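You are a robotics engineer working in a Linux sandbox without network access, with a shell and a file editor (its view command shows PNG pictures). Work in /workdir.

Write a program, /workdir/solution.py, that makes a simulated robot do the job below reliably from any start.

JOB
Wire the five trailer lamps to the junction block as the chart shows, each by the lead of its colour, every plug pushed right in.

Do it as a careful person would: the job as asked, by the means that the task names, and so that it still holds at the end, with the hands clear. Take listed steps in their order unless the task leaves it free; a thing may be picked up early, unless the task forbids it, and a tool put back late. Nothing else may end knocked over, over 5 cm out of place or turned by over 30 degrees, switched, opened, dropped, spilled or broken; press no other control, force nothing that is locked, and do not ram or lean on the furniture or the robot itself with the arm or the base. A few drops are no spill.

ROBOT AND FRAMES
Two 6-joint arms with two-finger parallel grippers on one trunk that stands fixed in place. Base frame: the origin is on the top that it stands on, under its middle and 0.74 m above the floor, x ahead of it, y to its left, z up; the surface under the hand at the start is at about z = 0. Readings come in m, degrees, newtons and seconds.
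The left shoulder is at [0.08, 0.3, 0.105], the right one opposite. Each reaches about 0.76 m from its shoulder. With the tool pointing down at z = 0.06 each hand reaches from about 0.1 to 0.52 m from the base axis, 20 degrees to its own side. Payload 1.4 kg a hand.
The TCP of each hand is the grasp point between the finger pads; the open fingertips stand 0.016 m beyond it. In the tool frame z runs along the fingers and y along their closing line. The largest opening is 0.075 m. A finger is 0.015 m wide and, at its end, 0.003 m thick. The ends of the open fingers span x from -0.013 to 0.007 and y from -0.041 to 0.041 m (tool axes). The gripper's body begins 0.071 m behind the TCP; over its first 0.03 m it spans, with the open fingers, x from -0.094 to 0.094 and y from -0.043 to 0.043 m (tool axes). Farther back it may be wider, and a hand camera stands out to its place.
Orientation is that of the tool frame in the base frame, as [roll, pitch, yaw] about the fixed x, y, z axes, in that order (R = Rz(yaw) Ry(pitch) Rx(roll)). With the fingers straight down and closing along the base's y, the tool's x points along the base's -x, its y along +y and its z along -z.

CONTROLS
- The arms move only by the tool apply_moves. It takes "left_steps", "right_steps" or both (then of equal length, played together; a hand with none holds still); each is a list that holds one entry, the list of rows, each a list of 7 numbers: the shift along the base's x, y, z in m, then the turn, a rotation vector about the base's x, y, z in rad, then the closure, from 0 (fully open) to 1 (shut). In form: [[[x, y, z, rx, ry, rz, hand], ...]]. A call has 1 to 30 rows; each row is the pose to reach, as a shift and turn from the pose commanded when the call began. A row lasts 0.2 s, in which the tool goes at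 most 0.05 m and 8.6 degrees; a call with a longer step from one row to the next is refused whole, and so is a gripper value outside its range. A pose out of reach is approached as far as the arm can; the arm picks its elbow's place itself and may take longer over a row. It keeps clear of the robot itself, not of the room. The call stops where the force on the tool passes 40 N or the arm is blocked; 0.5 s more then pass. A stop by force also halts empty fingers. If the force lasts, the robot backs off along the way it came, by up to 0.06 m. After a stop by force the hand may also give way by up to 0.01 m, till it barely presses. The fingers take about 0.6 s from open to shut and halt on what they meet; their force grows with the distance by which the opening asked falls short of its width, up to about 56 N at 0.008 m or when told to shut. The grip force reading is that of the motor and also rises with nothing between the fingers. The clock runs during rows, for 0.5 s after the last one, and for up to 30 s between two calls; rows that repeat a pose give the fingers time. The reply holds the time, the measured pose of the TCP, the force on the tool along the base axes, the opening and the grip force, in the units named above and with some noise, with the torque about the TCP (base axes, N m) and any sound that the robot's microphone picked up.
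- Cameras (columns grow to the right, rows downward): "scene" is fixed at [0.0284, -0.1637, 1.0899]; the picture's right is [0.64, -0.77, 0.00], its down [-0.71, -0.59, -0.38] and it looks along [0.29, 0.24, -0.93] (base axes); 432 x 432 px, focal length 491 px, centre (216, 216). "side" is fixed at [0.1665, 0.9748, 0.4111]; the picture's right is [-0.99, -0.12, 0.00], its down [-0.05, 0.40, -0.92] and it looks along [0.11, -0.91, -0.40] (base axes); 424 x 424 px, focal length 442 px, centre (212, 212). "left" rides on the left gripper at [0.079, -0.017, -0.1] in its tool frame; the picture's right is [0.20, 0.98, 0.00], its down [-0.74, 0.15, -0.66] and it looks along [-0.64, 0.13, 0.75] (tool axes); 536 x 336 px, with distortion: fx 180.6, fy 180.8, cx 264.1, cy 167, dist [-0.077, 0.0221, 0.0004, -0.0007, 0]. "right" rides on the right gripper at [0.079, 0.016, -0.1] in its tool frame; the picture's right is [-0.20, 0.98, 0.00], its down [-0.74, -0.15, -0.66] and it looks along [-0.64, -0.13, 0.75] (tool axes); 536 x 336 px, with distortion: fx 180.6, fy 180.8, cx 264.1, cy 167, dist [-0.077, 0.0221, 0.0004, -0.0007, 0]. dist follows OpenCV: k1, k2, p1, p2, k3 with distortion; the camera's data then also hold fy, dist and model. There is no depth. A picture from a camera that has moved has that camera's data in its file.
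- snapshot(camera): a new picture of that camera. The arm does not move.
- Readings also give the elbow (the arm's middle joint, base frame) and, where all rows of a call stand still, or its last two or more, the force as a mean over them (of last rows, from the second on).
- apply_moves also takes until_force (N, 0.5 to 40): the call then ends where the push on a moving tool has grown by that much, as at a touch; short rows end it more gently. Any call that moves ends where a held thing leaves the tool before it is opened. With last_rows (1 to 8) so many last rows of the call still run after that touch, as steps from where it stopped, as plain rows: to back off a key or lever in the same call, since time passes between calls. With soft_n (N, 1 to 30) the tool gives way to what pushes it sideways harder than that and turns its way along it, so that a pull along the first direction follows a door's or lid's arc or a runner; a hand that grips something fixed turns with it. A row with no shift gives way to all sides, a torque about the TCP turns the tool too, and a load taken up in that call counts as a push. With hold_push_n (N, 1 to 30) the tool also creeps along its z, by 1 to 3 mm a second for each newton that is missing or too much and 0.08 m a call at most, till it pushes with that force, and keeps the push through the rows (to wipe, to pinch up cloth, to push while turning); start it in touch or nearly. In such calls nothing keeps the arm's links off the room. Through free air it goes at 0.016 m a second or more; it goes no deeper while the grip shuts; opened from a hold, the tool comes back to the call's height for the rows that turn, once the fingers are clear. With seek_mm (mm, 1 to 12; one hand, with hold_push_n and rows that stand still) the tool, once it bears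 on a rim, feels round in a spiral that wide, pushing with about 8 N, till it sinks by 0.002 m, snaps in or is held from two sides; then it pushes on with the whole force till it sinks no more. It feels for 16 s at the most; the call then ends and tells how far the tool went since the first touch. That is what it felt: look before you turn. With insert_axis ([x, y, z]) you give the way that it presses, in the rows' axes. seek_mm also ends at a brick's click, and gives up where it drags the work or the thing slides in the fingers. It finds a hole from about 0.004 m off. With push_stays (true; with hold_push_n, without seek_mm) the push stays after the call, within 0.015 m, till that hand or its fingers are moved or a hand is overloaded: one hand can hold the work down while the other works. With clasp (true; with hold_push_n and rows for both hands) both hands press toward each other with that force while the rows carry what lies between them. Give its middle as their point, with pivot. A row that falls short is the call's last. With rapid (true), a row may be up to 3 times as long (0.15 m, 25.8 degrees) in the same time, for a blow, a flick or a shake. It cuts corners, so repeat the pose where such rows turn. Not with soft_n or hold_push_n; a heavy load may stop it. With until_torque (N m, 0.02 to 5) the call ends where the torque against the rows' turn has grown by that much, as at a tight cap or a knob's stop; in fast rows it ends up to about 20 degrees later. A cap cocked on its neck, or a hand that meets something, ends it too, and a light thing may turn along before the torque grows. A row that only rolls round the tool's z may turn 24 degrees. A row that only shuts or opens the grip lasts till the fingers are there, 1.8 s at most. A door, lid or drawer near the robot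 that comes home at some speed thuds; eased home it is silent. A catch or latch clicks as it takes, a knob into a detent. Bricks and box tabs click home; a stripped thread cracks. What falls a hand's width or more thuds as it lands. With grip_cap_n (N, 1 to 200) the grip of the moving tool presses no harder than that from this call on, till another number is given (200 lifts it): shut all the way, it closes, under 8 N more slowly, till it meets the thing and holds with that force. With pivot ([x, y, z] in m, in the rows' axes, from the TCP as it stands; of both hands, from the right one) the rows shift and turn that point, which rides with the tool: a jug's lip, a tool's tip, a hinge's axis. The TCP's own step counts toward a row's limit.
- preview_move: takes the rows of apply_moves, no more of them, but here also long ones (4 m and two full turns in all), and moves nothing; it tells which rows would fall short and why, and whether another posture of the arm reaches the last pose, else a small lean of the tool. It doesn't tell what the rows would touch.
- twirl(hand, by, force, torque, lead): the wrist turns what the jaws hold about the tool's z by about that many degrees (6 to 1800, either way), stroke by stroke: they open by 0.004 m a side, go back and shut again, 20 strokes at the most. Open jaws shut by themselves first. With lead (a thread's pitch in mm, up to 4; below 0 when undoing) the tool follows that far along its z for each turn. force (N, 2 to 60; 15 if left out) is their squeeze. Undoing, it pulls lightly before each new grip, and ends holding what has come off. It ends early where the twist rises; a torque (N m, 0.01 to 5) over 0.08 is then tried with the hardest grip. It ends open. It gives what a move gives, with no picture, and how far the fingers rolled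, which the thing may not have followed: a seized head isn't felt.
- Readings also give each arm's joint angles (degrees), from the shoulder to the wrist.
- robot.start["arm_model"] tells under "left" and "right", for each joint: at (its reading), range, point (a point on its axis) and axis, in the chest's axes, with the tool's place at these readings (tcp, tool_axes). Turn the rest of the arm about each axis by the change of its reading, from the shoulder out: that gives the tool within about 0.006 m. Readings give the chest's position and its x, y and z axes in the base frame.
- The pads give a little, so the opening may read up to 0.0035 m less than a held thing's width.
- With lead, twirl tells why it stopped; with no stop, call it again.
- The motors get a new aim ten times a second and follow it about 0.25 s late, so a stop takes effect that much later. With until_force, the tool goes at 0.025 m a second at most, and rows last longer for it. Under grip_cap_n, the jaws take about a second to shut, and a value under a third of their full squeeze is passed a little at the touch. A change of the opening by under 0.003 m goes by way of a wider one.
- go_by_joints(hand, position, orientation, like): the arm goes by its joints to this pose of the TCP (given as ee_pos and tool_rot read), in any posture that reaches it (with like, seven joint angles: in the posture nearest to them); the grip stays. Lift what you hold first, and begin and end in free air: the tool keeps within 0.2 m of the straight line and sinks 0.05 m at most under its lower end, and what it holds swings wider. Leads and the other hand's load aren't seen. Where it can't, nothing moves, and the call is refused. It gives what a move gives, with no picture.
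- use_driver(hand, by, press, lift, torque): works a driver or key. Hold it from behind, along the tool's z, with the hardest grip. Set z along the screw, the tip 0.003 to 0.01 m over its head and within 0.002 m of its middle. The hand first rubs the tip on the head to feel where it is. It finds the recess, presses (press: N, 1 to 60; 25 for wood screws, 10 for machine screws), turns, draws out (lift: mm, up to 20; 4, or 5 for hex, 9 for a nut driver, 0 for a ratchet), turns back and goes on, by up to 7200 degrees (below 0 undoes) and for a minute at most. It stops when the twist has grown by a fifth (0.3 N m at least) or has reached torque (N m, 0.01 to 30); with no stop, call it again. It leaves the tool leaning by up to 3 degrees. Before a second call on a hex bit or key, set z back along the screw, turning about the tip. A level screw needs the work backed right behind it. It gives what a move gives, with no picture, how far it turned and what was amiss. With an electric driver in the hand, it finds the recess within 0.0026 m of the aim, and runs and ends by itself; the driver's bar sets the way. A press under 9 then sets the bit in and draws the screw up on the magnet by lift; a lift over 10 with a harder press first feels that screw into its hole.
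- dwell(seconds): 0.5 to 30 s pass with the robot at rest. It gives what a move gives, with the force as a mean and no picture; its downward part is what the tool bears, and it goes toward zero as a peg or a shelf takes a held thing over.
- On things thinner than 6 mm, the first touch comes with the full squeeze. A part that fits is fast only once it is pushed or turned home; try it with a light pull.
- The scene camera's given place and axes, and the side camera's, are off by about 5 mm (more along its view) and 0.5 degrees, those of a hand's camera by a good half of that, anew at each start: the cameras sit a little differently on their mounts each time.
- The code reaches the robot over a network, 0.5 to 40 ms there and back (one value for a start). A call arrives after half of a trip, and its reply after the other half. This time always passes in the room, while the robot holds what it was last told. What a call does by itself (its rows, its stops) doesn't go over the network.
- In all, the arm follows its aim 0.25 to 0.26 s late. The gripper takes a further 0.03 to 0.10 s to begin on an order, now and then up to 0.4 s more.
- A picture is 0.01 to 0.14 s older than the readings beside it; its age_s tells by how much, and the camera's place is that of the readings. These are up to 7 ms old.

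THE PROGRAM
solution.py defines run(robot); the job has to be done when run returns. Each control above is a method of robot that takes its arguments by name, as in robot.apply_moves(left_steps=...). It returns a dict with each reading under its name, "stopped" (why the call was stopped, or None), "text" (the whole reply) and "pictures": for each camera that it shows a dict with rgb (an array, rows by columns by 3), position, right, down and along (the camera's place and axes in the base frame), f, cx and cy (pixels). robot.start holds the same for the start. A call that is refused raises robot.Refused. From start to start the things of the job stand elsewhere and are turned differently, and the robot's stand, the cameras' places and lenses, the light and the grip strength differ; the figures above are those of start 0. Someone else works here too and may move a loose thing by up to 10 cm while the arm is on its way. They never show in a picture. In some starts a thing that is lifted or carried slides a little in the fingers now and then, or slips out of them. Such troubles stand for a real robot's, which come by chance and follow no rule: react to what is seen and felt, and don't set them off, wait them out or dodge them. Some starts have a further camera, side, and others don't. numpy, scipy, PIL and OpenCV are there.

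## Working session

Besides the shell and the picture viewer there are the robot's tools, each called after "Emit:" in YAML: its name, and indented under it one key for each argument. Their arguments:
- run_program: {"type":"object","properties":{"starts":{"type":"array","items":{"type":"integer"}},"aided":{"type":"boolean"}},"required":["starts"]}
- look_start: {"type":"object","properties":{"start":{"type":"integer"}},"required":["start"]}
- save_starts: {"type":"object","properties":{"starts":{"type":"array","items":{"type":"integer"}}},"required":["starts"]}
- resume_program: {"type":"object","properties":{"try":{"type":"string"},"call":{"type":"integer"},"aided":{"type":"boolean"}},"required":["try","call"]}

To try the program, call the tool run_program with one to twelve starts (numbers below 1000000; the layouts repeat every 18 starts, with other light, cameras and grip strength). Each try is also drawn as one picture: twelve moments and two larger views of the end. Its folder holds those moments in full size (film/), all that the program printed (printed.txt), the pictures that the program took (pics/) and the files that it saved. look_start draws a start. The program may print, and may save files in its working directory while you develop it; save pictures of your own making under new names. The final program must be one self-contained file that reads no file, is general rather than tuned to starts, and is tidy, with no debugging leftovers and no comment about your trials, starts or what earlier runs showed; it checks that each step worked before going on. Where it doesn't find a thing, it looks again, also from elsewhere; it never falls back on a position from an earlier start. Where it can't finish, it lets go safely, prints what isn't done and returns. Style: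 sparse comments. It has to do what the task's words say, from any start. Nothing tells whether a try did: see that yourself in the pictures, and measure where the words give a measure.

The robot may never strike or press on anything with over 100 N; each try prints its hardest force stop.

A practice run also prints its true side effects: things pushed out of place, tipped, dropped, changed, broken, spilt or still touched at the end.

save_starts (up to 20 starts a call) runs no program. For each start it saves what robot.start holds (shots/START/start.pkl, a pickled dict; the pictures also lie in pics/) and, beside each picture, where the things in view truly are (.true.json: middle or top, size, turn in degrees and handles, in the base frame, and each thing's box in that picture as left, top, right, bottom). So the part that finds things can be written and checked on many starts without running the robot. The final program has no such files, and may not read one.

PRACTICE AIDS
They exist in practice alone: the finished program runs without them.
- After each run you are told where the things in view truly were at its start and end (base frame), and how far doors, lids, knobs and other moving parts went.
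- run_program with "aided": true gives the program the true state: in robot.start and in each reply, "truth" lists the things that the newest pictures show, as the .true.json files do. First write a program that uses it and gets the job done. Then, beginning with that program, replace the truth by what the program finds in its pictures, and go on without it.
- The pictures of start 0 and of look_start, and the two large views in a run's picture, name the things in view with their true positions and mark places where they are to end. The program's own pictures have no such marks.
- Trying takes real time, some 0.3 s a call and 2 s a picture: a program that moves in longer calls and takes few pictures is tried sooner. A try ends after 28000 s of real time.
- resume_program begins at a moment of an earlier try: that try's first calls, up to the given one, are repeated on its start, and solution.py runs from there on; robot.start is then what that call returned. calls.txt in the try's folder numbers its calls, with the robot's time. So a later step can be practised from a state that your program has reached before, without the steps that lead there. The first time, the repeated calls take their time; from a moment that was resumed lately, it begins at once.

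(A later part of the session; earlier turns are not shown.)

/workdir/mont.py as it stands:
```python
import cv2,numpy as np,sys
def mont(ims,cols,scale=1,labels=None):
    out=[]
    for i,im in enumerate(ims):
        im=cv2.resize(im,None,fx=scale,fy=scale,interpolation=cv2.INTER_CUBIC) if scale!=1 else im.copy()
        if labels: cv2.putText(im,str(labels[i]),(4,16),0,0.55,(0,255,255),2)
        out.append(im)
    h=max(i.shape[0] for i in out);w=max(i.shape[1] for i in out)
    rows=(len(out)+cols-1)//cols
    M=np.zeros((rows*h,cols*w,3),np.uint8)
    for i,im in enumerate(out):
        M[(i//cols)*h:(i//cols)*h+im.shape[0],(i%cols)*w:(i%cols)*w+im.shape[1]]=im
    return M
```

View /workdir/v/sc0.png

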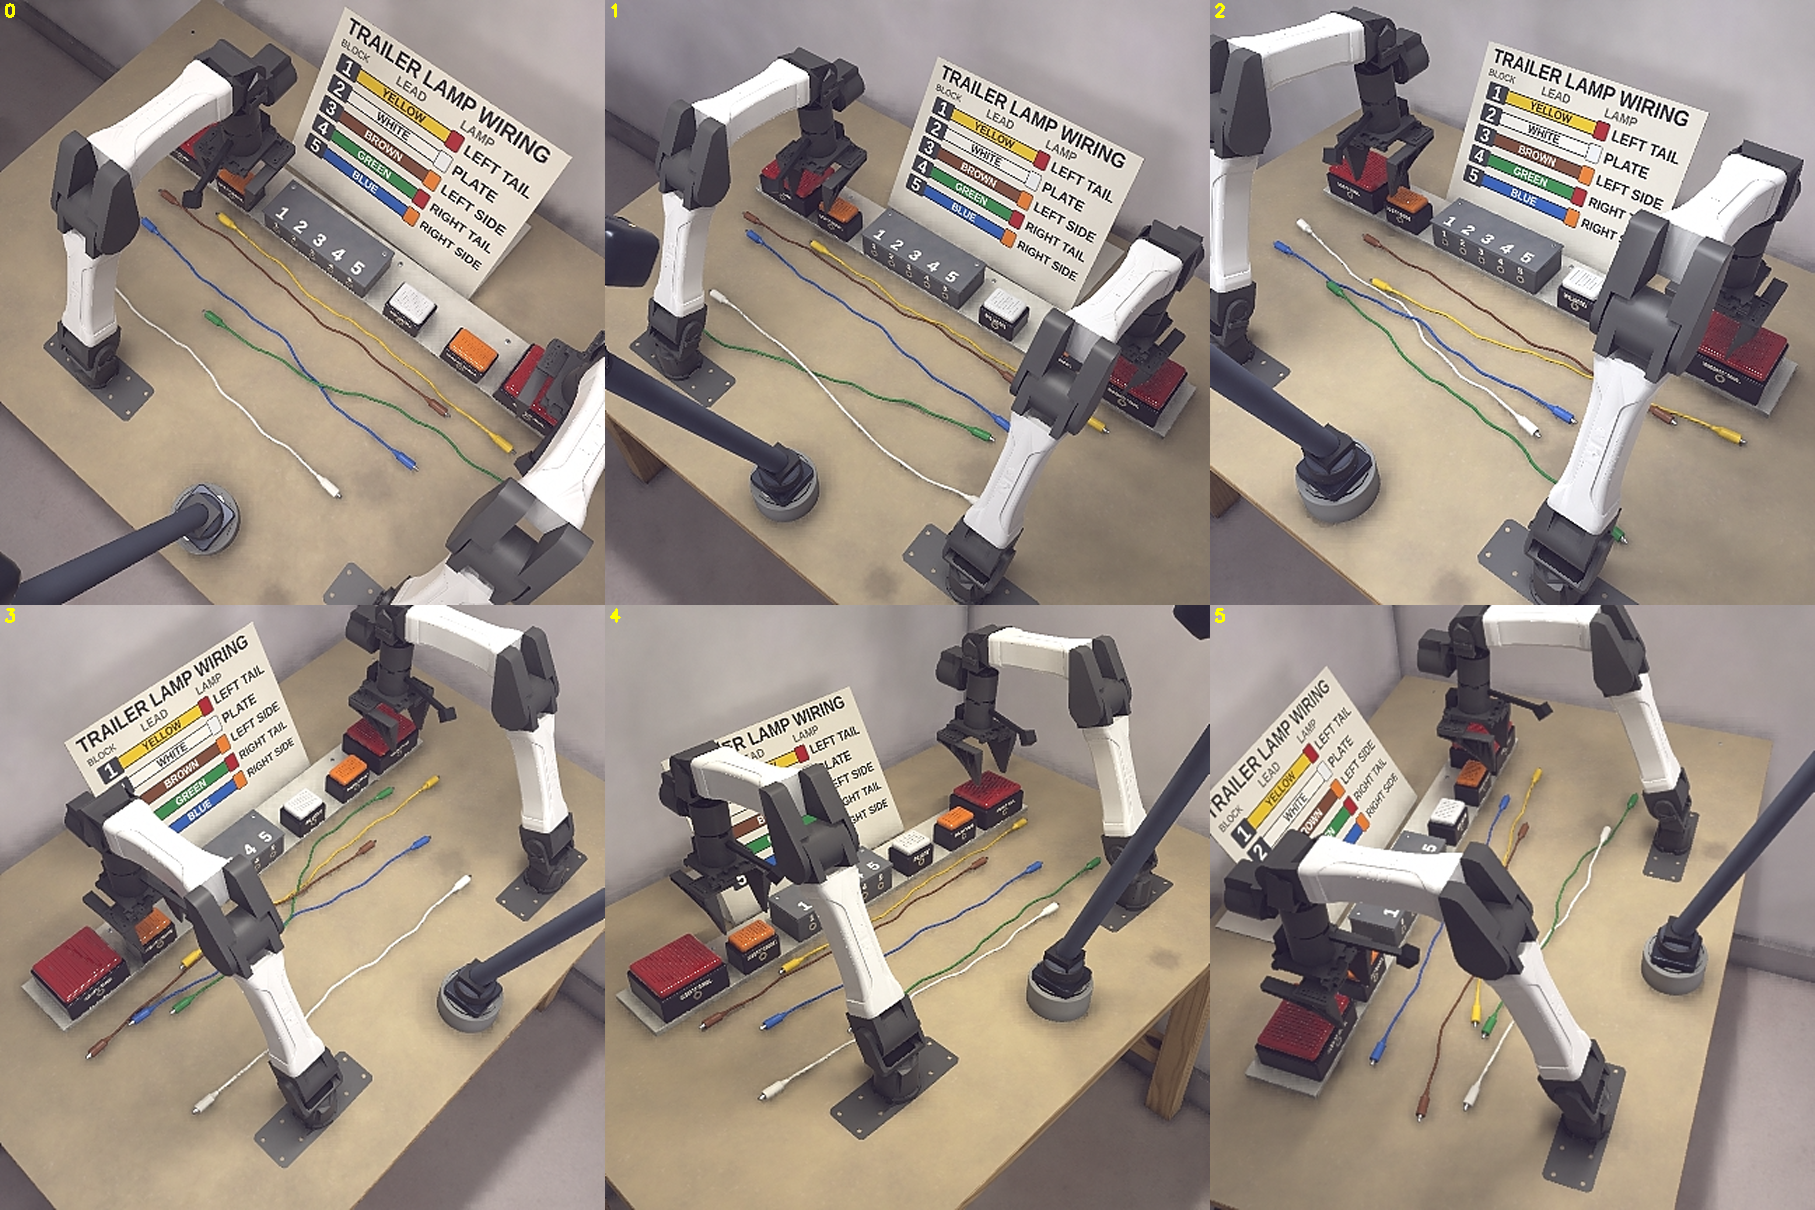

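View /workdir/v/sc1.png

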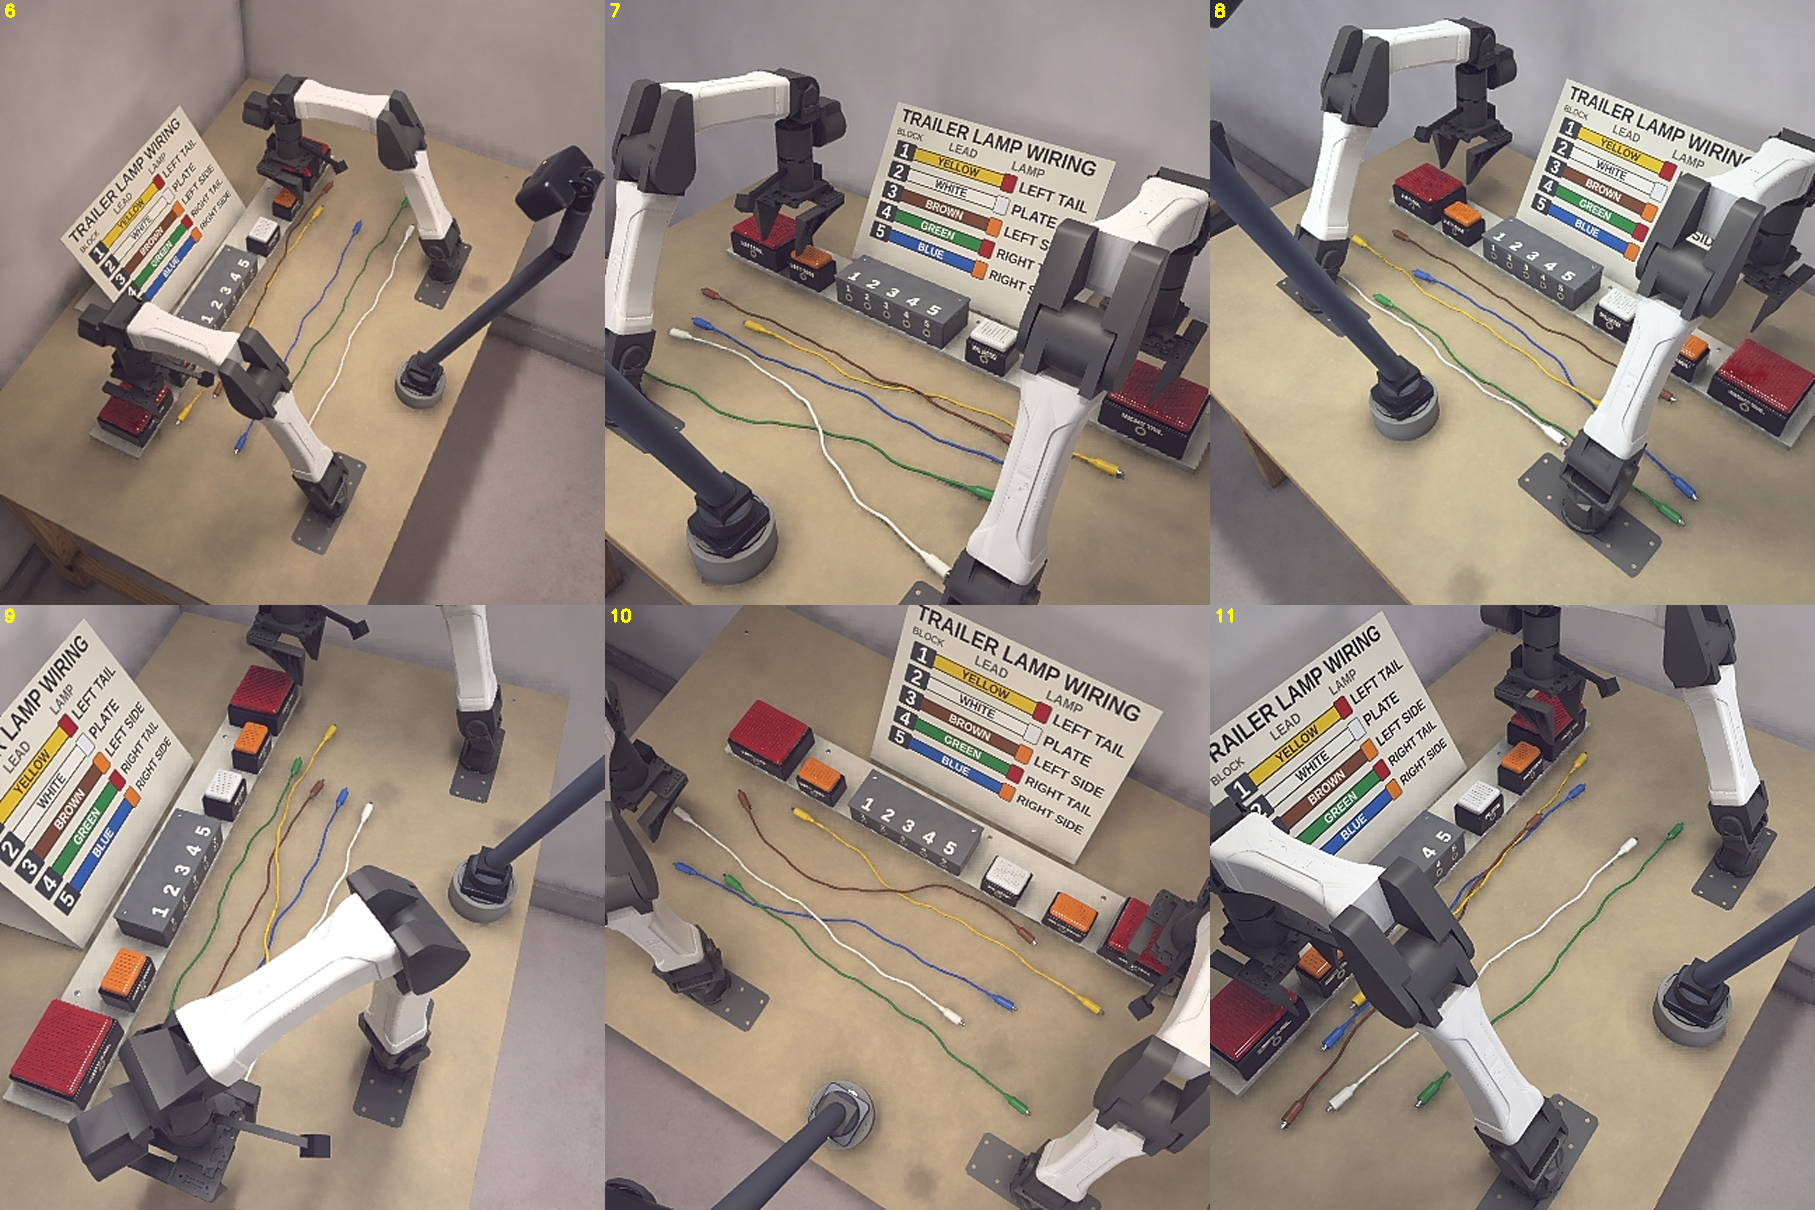

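View /workdir/v/sc2.png

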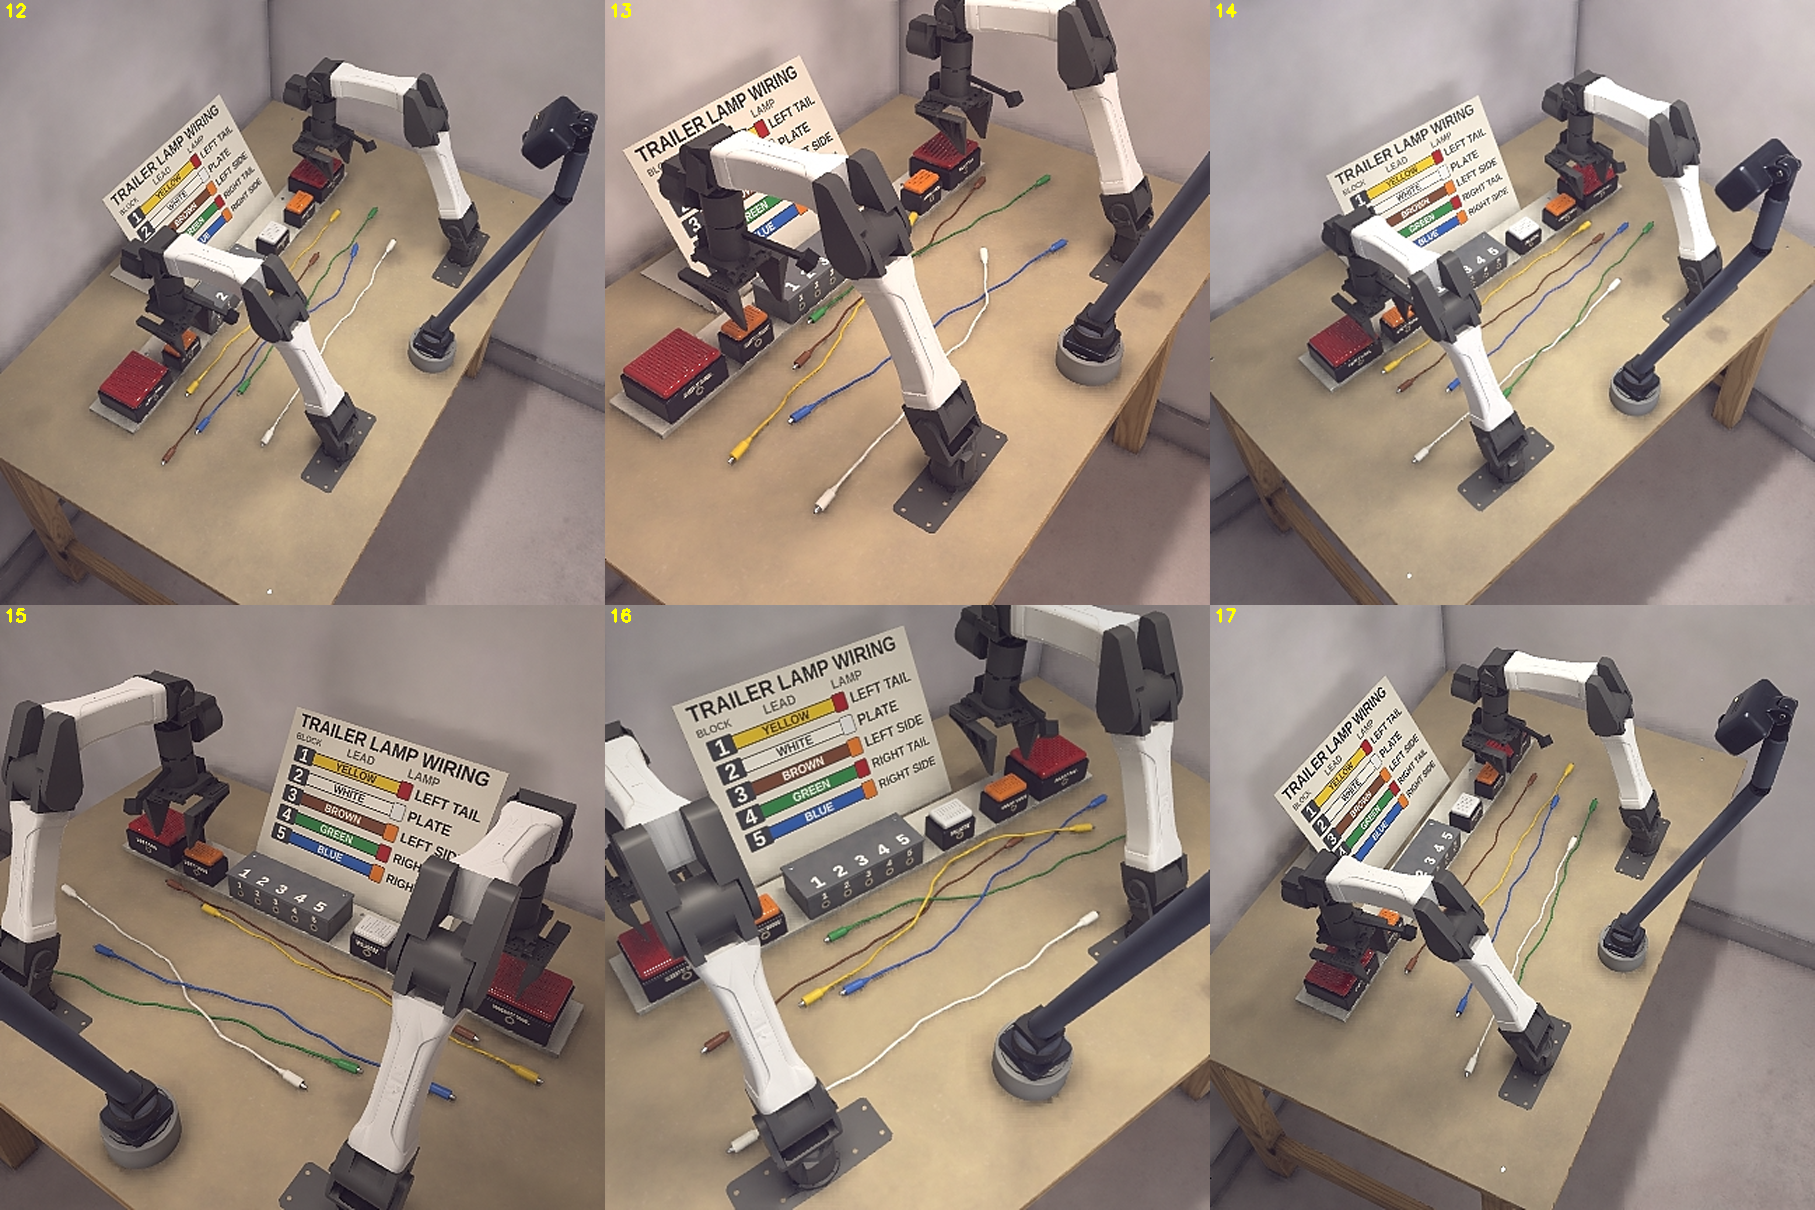

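```bash
cd /workdir && python3 -c "
import json,pickle
import numpy as np
for i in range(18):
    t=json.load(open(f'shots/{i}/pics/000_scene.true.json'))['things']
    s=pickle.load(open(f'shots/{i}/start.pkl','rb'))
    print(i,list(s['pictures']),s['left_ee_pos'],s['left_tool_rot'],s['right_ee_pos'],s['right_tool_rot'],s['chest position'],s['left_elbow'])
    print('   ',' '.join(f\"{x['name'][:2]}({x['centre'][0]:.2f},{x['centre'][1]:.2f})\" for x in t if 'plug' in x['name']), [(x['name'],x['centre'],x['yaw']) for x in t if 'plug' not in x['name'] and 'lead' not in x['name']])
    print('   ',[(c,p['rgb'].shape[:2],p['f']) for c,p in s['pictures'].items()], s['arm_model']['left']['point'][0], s['arm_model']['right']['point'][0])
"
```

```text
0 ['scene', 'right', 'left', 'side'] [0.398, 0.298, 0.1359] [-179.8, 0.0, -179.9] [0.3972, -0.2976, 0.1315] [179.9, -0.3, 179.4] [0.0, 0.0001, 0.105] [0.1917, 0.2995, 0.3432]
    ye(0.40,0.32) ye(0.38,-0.28) wh(0.18,0.49) wh(0.16,-0.11) br(0.37,0.43) br(0.36,-0.17) gr(0.24,0.21) gr(0.34,-0.38) bl(0.30,0.42) bl(0.26,-0.18) [('wiring chart', [0.648, 0.11, 0.133], -92.0)]
    [('scene', (432, 432), 490.8), ('right', (336, 536), 180.6), ('left', (336, 536), 180.6), ('side', (424, 424), 442.4)] [0.06, 0.3, -0.0409] [0.06, -0.3, -0.0409]
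1 ['scene', 'right', 'left', 'side'] [0.3978, 0.2972, 0.1317] [-179.8, -0.1, -179.9] [0.3988, -0.2981, 0.131] [179.9, 0.2, 180.0] [0.0, -0.0, 0.105] [0.1904, 0.2998, 0.3477]
    ye(0.39,0.29) ye(0.39,-0.31) wh(0.20,0.35) wh(0.16,-0.24) br(0.37,0.44) br(0.37,-0.16) gr(0.13,0.40) gr(0.26,-0.18) bl(0.34,0.40) bl(0.30,-0.20) [('wiring chart', [0.65, 0.043, 0.133], -92.0)]
    [('scene', (432, 432), 593.5), ('right', (336, 536), 180.6), ('left', (336, 536), 180.6), ('side', (424, 424), 582.5)] [0.06, 0.3, -0.0409] [0.06, -0.3, -0.0409]
2 ['scene', 'right', 'left', 'side'] [0.3969, 0.2976, 0.1336] [-179.8, -0.2, -179.9] [0.3971, -0.2982, 0.1313] [179.8, -0.2, 179.9] [0.0001, 0.0001, 0.105] [0.1918, 0.3002, 0.3438]
    ye(0.30,0.22) ye(0.37,-0.38) wh(0.34,0.44) wh(0.22,-0.15) br(0.38,0.31) br(0.34,-0.29) gr(0.25,0.28) gr(0.15,-0.32) bl(0.27,0.43) bl(0.26,-0.17) [('wiring chart', [0.645, 0.071, 0.133], -90.0)]
    [('scene', (432, 432), 498.5), ('right', (336, 536), 180.6), ('left', (336, 536), 180.6), ('side', (424, 424), 450.2)] [0.06, 0.3, -0.0409] [0.06, -0.3, -0.0409]
3 ['scene', 'right', 'left', 'side'] [0.399, 0.2976, 0.1257] [-179.8, 0.2, -179.9] [0.3987, -0.2977, 0.1309] [179.8, 0.2, 179.8] [-0.0001, -0.0001, 0.105] [0.1938, 0.2993, 0.3458]
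    ye(0.39,0.26) ye(0.35,-0.34) wh(0.18,0.41) wh(0.16,-0.19) br(0.37,0.47) br(0.33,-0.13) gr(0.33,0.33) gr(0.40,-0.25) bl(0.36,0.39) bl(0.27,-0.21) [('wiring chart', [0.643, 0.007, 0.133], -89.0)]
    [('scene', (432, 432), 593.5), ('right', (336, 536), 180.6), ('left', (336, 536), 180.6), ('side', (424, 424), 582.5)] [0.06, 0.3, -0.0409] [0.06, -0.3, -0.0409]
4 ['scene', 'right', 'left', 'side'] [0.3994, 0.2978, 0.1164] [-179.8, 0.4, -179.9] [0.398, -0.2982, 0.1309] [179.8, 0.0, 179.9] [0.0, 0.0, 0.1049] [0.1896, 0.2984, 0.3462]
    ye(0.35,0.25) ye(0.35,-0.35) wh(0.17,0.43) wh(0.14,-0.17) br(0.34,0.41) br(0.32,-0.19) gr(0.18,0.26) gr(0.17,-0.34) bl(0.28,0.35) bl(0.24,-0.25) [('wiring chart', [0.604, 0.04, 0.133], -90.0)]
    [('scene', (432, 432), 593.5), ('right', (336, 536), 180.6), ('left', (336, 536), 180.6), ('side', (424, 424), 464.1)] [0.06, 0.3, -0.0409] [0.06, -0.3, -0.0409]
5 ['scene', 'right', 'left', 'side'] [0.398, 0.2975, 0.1314] [-179.8, 0.0, -179.9] [0.3984, -0.298, 0.131] [179.9, 0.1, 179.4] [0.0, -0.0001, 0.1051] [0.1914, 0.2986, 0.3454]
    ye(0.27,0.18) ye(0.36,-0.41) wh(0.22,0.32) wh(0.18,-0.28) br(0.28,0.35) br(0.33,-0.24) gr(0.24,0.20) gr(0.16,-0.39) bl(0.38,0.29) bl(0.39,-0.31) [('wiring chart', [0.654, -0.06, 0.133], -90.0)]
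    [('scene', (432, 432), 593.5), ('right', (336, 536), 180.6), ('left', (336, 536), 180.6), ('side', (424, 424), 582.5)] [0.06, 0.3, -0.0409] [0.06, -0.3, -0.0409]
6 ['scene', 'right', 'left', 'side'] [0.3986, 0.2974, 0.1288] [-179.8, 0.1, -179.9] [0.3989, -0.298, 0.1309] [179.9, 0.2, 179.9] [-0.0001, 0.0, 0.105] [0.1911, 0.2973, 0.343]
    ye(0.40,0.27) ye(0.39,-0.33) wh(0.16,0.23) wh(0.17,-0.37) br(0.36,0.19) br(0.40,-0.41) gr(0.24,0.14) bl(0.27,0.27) bl(0.29,-0.33) [('wiring chart', [0.649, -0.058, 0.133], -92.0)]
    [('scene', (432, 432), 593.5), ('right', (336, 536), 180.6), ('left', (336, 536), 180.6), ('side', (424, 424), 582.5)] [0.06, 0.3, -0.0409] [0.06, -0.3, -0.0409]
7 ['scene', 'right', 'left', 'side'] [0.3996, 0.2977, 0.12] [-179.8, 0.3, -179.9] [0.3981, -0.2978, 0.1309] [179.8, -0.1, 179.9] [-0.0, -0.0, 0.1049] [0.188, 0.2974, 0.3447]
    ye(0.30,0.28) ye(0.37,-0.31) wh(0.21,0.36) wh(0.12,-0.21) br(0.32,0.41) br(0.33,-0.19) gr(0.12,0.38) gr(0.24,-0.21) bl(0.26,0.36) bl(0.30,-0.24) [('wiring chart', [0.657, 0.074, 0.133], -90.0)]
    [('scene', (432, 432), 490.0), ('right', (336, 536), 180.6), ('left', (336, 536), 180.6), ('side', (424, 424), 438.3)] [0.06, 0.3, -0.0409] [0.06, -0.3, -0.0409]
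8 ['scene', 'right', 'left', 'side'] [0.3997, 0.2976, 0.1148] [-179.8, 0.5, -179.9] [0.3979, -0.2982, 0.1309] [179.8, 0.0, -179.4] [-0.0001, 0.0, 0.1049] [0.189, 0.3007, 0.3468]
    ye(0.20,0.38) ye(0.21,-0.22) wh(0.12,0.41) wh(0.12,-0.20) br(0.27,0.33) br(0.29,-0.27) gr(0.13,0.21) gr(0.13,-0.39) bl(0.22,0.21) bl(0.17,-0.38) [('wiring chart', [0.543, -0.02, 0.133], -90.0)]
    [('scene', (432, 432), 453.9), ('right', (336, 536), 180.6), ('left', (336, 536), 180.6), ('side', (424, 424), 529.6)] [0.06, 0.3, -0.0409] [0.06, -0.3, -0.0409]
9 ['scene', 'right', 'left', 'side'] [0.2028, 0.5196, 0.129] [179.6, -0.3, -179.9] [0.3972, -0.2979, 0.1296] [179.8, -0.5, 179.8] [-0.0002, 0.0001, 0.1051] [0.0832, 0.3262, 0.3687]
    ye(0.25,0.31) ye(0.34,-0.27) wh(0.25,0.49) wh(0.22,-0.11) br(0.33,0.47) br(0.32,-0.13) gr(0.38,0.43) gr(0.37,-0.17) bl(0.30,0.48) bl(0.27,-0.12) []
    [('scene', (432, 432), 474.1), ('right', (336, 536), 180.6), ('left', (336, 536), 180.6), ('side', (424, 424), 582.5)] [0.06, 0.3, -0.0409] [0.06, -0.3, -0.0409]
10 ['scene', 'right', 'left', 'side'] [0.2026, 0.5194, 0.1235] [179.6, -0.4, -179.9] [0.3979, -0.2979, 0.1307] [179.8, 0.0, -180.0] [0.0001, 0.0001, 0.105] [0.0833, 0.328, 0.372]
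    ye(0.39,0.34) ye(0.35,-0.25) wh(0.28,0.53) wh(0.22,-0.07) br(0.36,0.45) br(0.40,-0.11) gr(0.23,0.37) gr(0.15,-0.23) bl(0.20,0.46) bl(0.28,-0.13) []
    [('scene', (432, 432), 467.6), ('right', (336, 536), 180.6), ('left', (336, 536), 180.6), ('side', (424, 424), 582.5)] [0.06, 0.3, -0.0409] [0.06, -0.3, -0.0409]
11 ['scene', 'right', 'left', 'side'] [0.3993, 0.2977, 0.1215] [-179.8, 0.2, 180.0] [0.3996, -0.2978, 0.1304] [179.8, 0.3, 179.9] [-0.0001, -0.0001, 0.1048] [0.1897, 0.2994, 0.348]
    ye(0.40,0.24) ye(0.39,-0.36) wh(0.32,0.37) wh(0.22,-0.23) br(0.36,0.41) br(0.38,-0.18) gr(0.23,0.30) gr(0.17,-0.30) bl(0.39,0.31) bl(0.36,-0.29) [('wiring chart', [0.646, -0.019, 0.133], -89.0)]
    [('scene', (432, 432), 511.4), ('right', (336, 536), 180.6), ('left', (336, 536), 180.6), ('side', (424, 424), 582.5)] [0.06, 0.3, -0.0409] [0.06, -0.3, -0.0409]
12 ['scene', 'right', 'left', 'side'] [0.3989, 0.2978, 0.1231] [-179.8, 0.2, -179.9] [0.3988, -0.2978, 0.1309] [179.8, 0.2, 179.9] [0.0001, -0.0, 0.1051] [0.1904, 0.298, 0.3447]
    ye(0.39,0.34) ye(0.39,-0.26) wh(0.19,0.36) wh(0.22,-0.24) br(0.34,0.49) br(0.36,-0.11) gr(0.30,0.28) gr(0.31,-0.32) bl(0.32,0.40) bl(0.29,-0.18) [('wiring chart', [0.645, -0.03, 0.133], -91.0)]
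    [('scene', (432, 432), 593.5), ('right', (336, 536), 180.6), ('left', (336, 536), 180.6), ('side', (424, 424), 431.1)] [0.06, 0.3, -0.0409] [0.06, -0.3, -0.0409]
13 ['scene', 'right', 'left', 'side'] [0.3988, 0.2971, 0.1311] [-179.7, 0.2, -179.9] [0.3989, -0.2978, 0.1308] [179.8, 0.2, 179.8] [-0.0, 0.0001, 0.1049] [0.1922, 0.2981, 0.3479]
    ye(0.32,0.45) ye(0.43,-0.14) wh(0.17,0.44) wh(0.27,-0.14) br(0.37,0.26) br(0.40,-0.34) gr(0.42,0.16) gr(0.30,-0.43) bl(0.30,0.34) bl(0.17,-0.25) [('wiring chart', [0.654, 0.04, 0.133], -90.0)]
    [('scene', (432, 432), 593.5), ('right', (336, 536), 180.6), ('left', (336, 536), 180.6), ('side', (424, 424), 582.5)] [0.06, 0.3, -0.0409] [0.06, -0.3, -0.0409]
14 ['scene', 'right', 'left', 'side'] [0.399, 0.2978, 0.1234] [-179.9, 0.2, -179.9] [0.399, -0.2977, 0.1309] [179.9, 0.3, 179.9] [-0.0001, 0.0001, 0.1051] [0.1901, 0.2959, 0.3448]
    ye(0.40,0.31) ye(0.40,-0.29) wh(0.19,0.40) wh(0.23,-0.20) br(0.34,0.32) br(0.35,-0.28) gr(0.18,0.19) gr(0.29,-0.40) bl(0.27,0.25) bl(0.33,-0.35) [('wiring chart', [0.647, -0.008, 0.133], -91.0)]
    [('scene', (432, 432), 593.5), ('right', (336, 536), 180.6), ('left', (336, 536), 180.6), ('side', (424, 424), 582.5)] [0.06, 0.3, -0.0409] [0.06, -0.3, -0.0409]
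15 ['scene', 'right', 'left', 'side'] [0.3982, 0.2977, 0.1341] [-179.8, 0.0, -179.9] [0.3975, -0.298, 0.1307] [179.9, -0.1, 179.9] [0.0, -0.0001, 0.1051] [0.1897, 0.3004, 0.3425]
    ye(0.39,0.22) ye(0.38,-0.38) wh(0.28,0.47) wh(0.18,-0.12) br(0.40,0.32) br(0.39,-0.28) gr(0.10,0.41) gr(0.24,-0.17) bl(0.20,0.30) bl(0.28,-0.30) [('wiring chart', [0.649, 0.04, 0.133], -91.0)]
    [('scene', (432, 432), 484.3), ('right', (336, 536), 180.6), ('left', (336, 536), 180.6), ('side', (424, 424), 582.5)] [0.06, 0.3, -0.0409] [0.06, -0.3, -0.0409]
16 ['scene', 'right', 'left', 'side'] [0.3979, 0.2977, 0.1317] [-179.8, -0.1, -179.9] [0.3982, -0.2982, 0.131] [179.9, 0.1, 179.8] [0.0001, 0.0001, 0.1049] [0.1907, 0.3005, 0.3442]
    ye(0.26,0.18) ye(0.29,-0.39) wh(0.13,0.35) wh(0.13,-0.25) br(0.28,0.32) br(0.34,-0.28) gr(0.34,0.09) bl(0.24,0.12) bl(0.33,-0.47) [('wiring chart', [0.604, -0.06, 0.133], -90.0)]
    [('scene', (432, 432), 498.9), ('right', (336, 536), 180.6), ('left', (336, 536), 180.6), ('side', (424, 424), 582.5)] [0.06, 0.3, -0.0409] [0.06, -0.3, -0.0409]
17 ['scene', 'right', 'left', 'side'] [0.3999, 0.2976, 0.1099] [-179.7, 0.5, -179.9] [0.3972, -0.2982, 0.1315] [179.9, -0.2, 179.8] [0.0001, -0.0001, 0.1051] [0.1892, 0.2981, 0.3444]
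    ye(0.32,0.15) ye(0.31,-0.45) wh(0.16,0.37) wh(0.21,-0.23) br(0.38,0.22) br(0.38,-0.38) gr(0.15,0.23) gr(0.21,-0.36) bl(0.24,0.26) bl(0.30,-0.34) [('wiring chart', [0.655, -0.085, 0.133], -91.0)]
    [('scene', (432, 432), 593.5), ('right', (336, 536), 180.6), ('left', (336, 536), 180.6), ('side', (424, 424), 582.5)] [0.06, 0.3, -0.0409] [0.06, -0.3, -0.0409]
```

```bash
cd /workdir && python3 -c "
from mont import *
cv2.imwrite('v/h0.png',mont([cv2.imread(f'shots/{i}/pics/000_{c}.png') for i in (0,7) for c in ('left','right')],2,1.8))
import os
L=[i for i in range(18) if os.path.exists(f'shots/{i}/pics/000_side.png')]
cv2.imwrite('v/sd.png',mont([cv2.imread(f'shots/{i}/pics/000_side.png') for i in L[:12]],4,1.1,L))
"
```

```text
(no output)
```

View /workdir/v/h0.png

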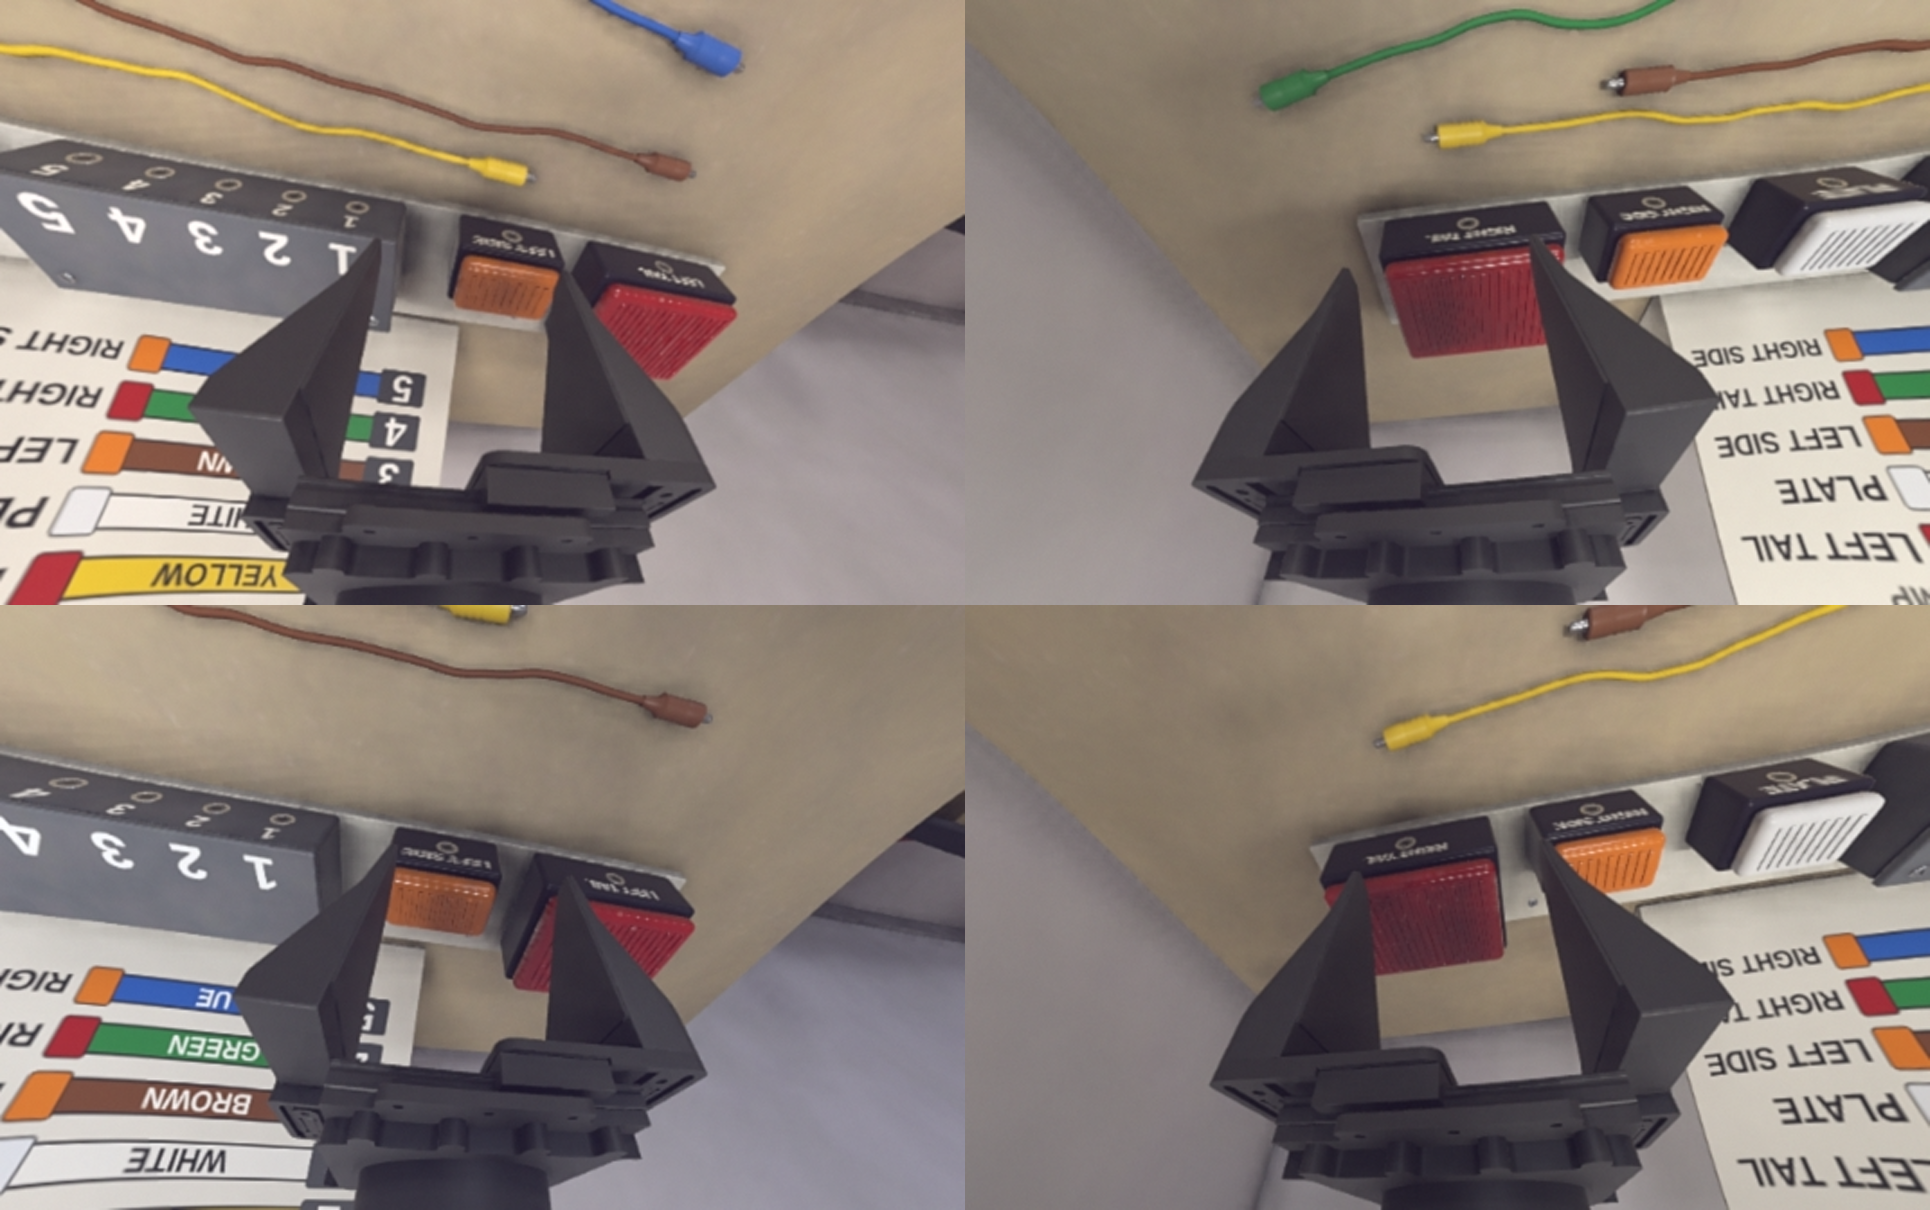

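View /workdir/v/sd.png

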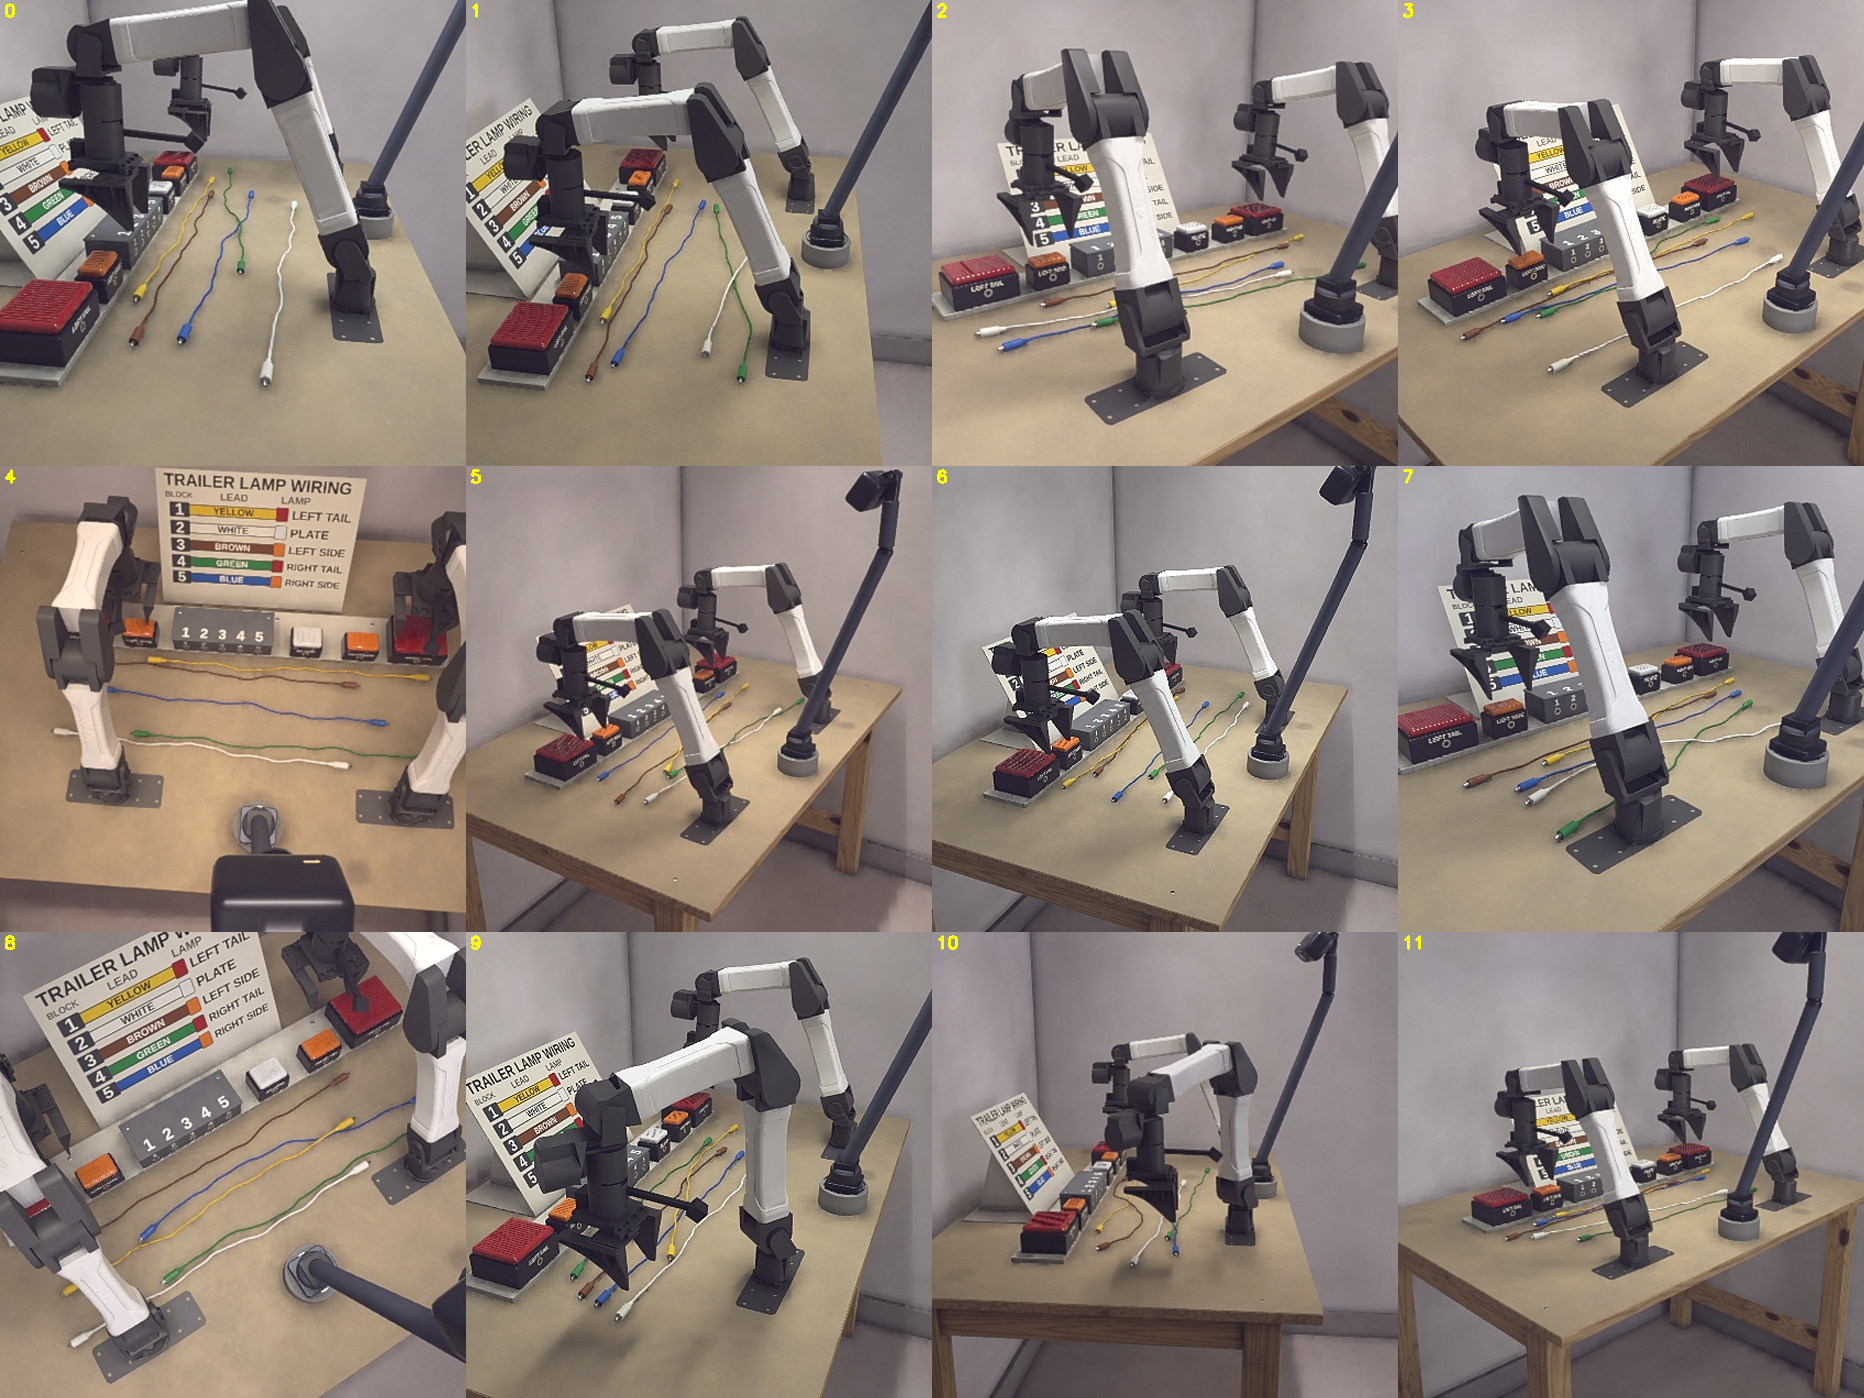

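```bash
cd /workdir && cat > lib0.py <<'E'
import numpy as np, pickle, time, cv2
from scipy.spatial.transform import Rotation as Rot
def rpy(a): return Rot.from_euler('xyz',a,degrees=True).as_matrix()
DOWN=np.diag([-1.,1,-1])
def Rz(a): return Rot.from_euler('z',a,degrees=True).as_matrix()
def Ry(a): return Rot.from_euler('y',a,degrees=True).as_matrix()
def tool(yaw,lean=0): return Rz(yaw)@Ry(-lean)@DOWN
class B:
    def __init__(s,robot):
        s.r=robot; s.last=robot.start; s.log=[]
        s.cmd={h:[np.array(s.last[h+'_ee_pos']),rpy(s.last[h+'_tool_rot'])] for h in('left','right')}
        s.g={'left':0,'right':0}
    def pose(s,h): return np.array(s.last[h+'_ee_pos']),rpy(s.last[h+'_tool_rot'])
    def go(s,h,p=None,R=None,g=None,step=0.03,n=None,hold=0,tag='',**kw):
        p0,R0=s.cmd[h]
        p=p0 if p is None else np.array(p,float); R=R0 if R is None else R
        if g is not None: s.g[h]=g
        d=p-p0; w=Rot.from_matrix(R@R0.T).as_rotvec()
        n=n or int(max(1,np.ceil(np.linalg.norm(d)/step),np.ceil(np.linalg.norm(w)/0.13)))
        rows=[[*(d*k/n),*(w*k/n),s.g[h]] for k in range(1,n+1)]
        rows+= [rows[-1]]*hold
        t=time.time()
        s.last=s.r.apply_moves(**{h+'_steps':[[[float(x) for x in r] for r in rows]]},**kw)
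        s.cmd[h]=[p,R]
        pm,Rm=s.pose(h)
        print(tag,h,'t',s.last['time'],'real %.1f'%(time.time()-t),'cmd',p.round(4),'err mm',((pm-p)*1e3).round(1),'rot',np.degrees(Rot.from_matrix(Rm@R.T).as_rotvec()).round(1),'F',s.last[h+'_ft_force'],'w',s.last[h+'_width'],s.last[h+'_finger_force'],'q',s.last[h+'_joint angles'],s.last['stopped'],list(s.last.get('pictures',{})))
        s.log.append((tag,s.last))
        return s.last
    def snap(s,c,tag=''):
        t=time.time()
        r=s.r.snapshot(camera=c); s.log.append((tag,r)); print('snap',c,tag,'%.1f'%(time.time()-t),list(r)); return r
    def save(s): pickle.dump(s.log,open('log.pkl','wb'))
E
cat lib0.py > solution.py; cat >> solution.py <<'E'
def run(robot):
    b=B(robot)
    print(dir(robot))
    h='left'
    b.go(h,[0.36,0.3,0.13],tool(0)); print(b.last['text'])
    b.go(h,[0.39,0.2,0.06],tool(0),tag='a'); r=b.snap(h,'a'); print(r['text'])
    b.go(h,[0.39,0.2,0.06],tool(0,20),tag='b'); b.snap(h,'b')
    b.go(h,[0.396,0.323,0.08],tool(88),tag='c',g=0.5); b.snap(h,'c')
    b.go(h,[0.396,0.323,0.04],tool(88),tag='d'); b.snap(h,'d')
    b.go(h,[0.396,0.323,0.02],tool(88),tag='e',step=0.01); b.snap(h,'e'); b.snap('side')
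    b.go(h,[0.396,0.323,0.0],tool(88),tag='f',step=0.005,until_force=6); print(b.last['text']); b.snap(h,'f')
    b.go(h,g=1,tag='g',hold=3); b.snap(h,'g')
    b.go(h,[0.38,0.3,0.08],tool(88),tag='h'); b.snap(h,'h')
    r=b.go(h,[0.38,0.2,0.06],tool(0),tag='i'); r=b.snap(h,'i'); b.snap('side'); print(r.get('truth'))
    b.save()
E
```

```text
(no output)
```

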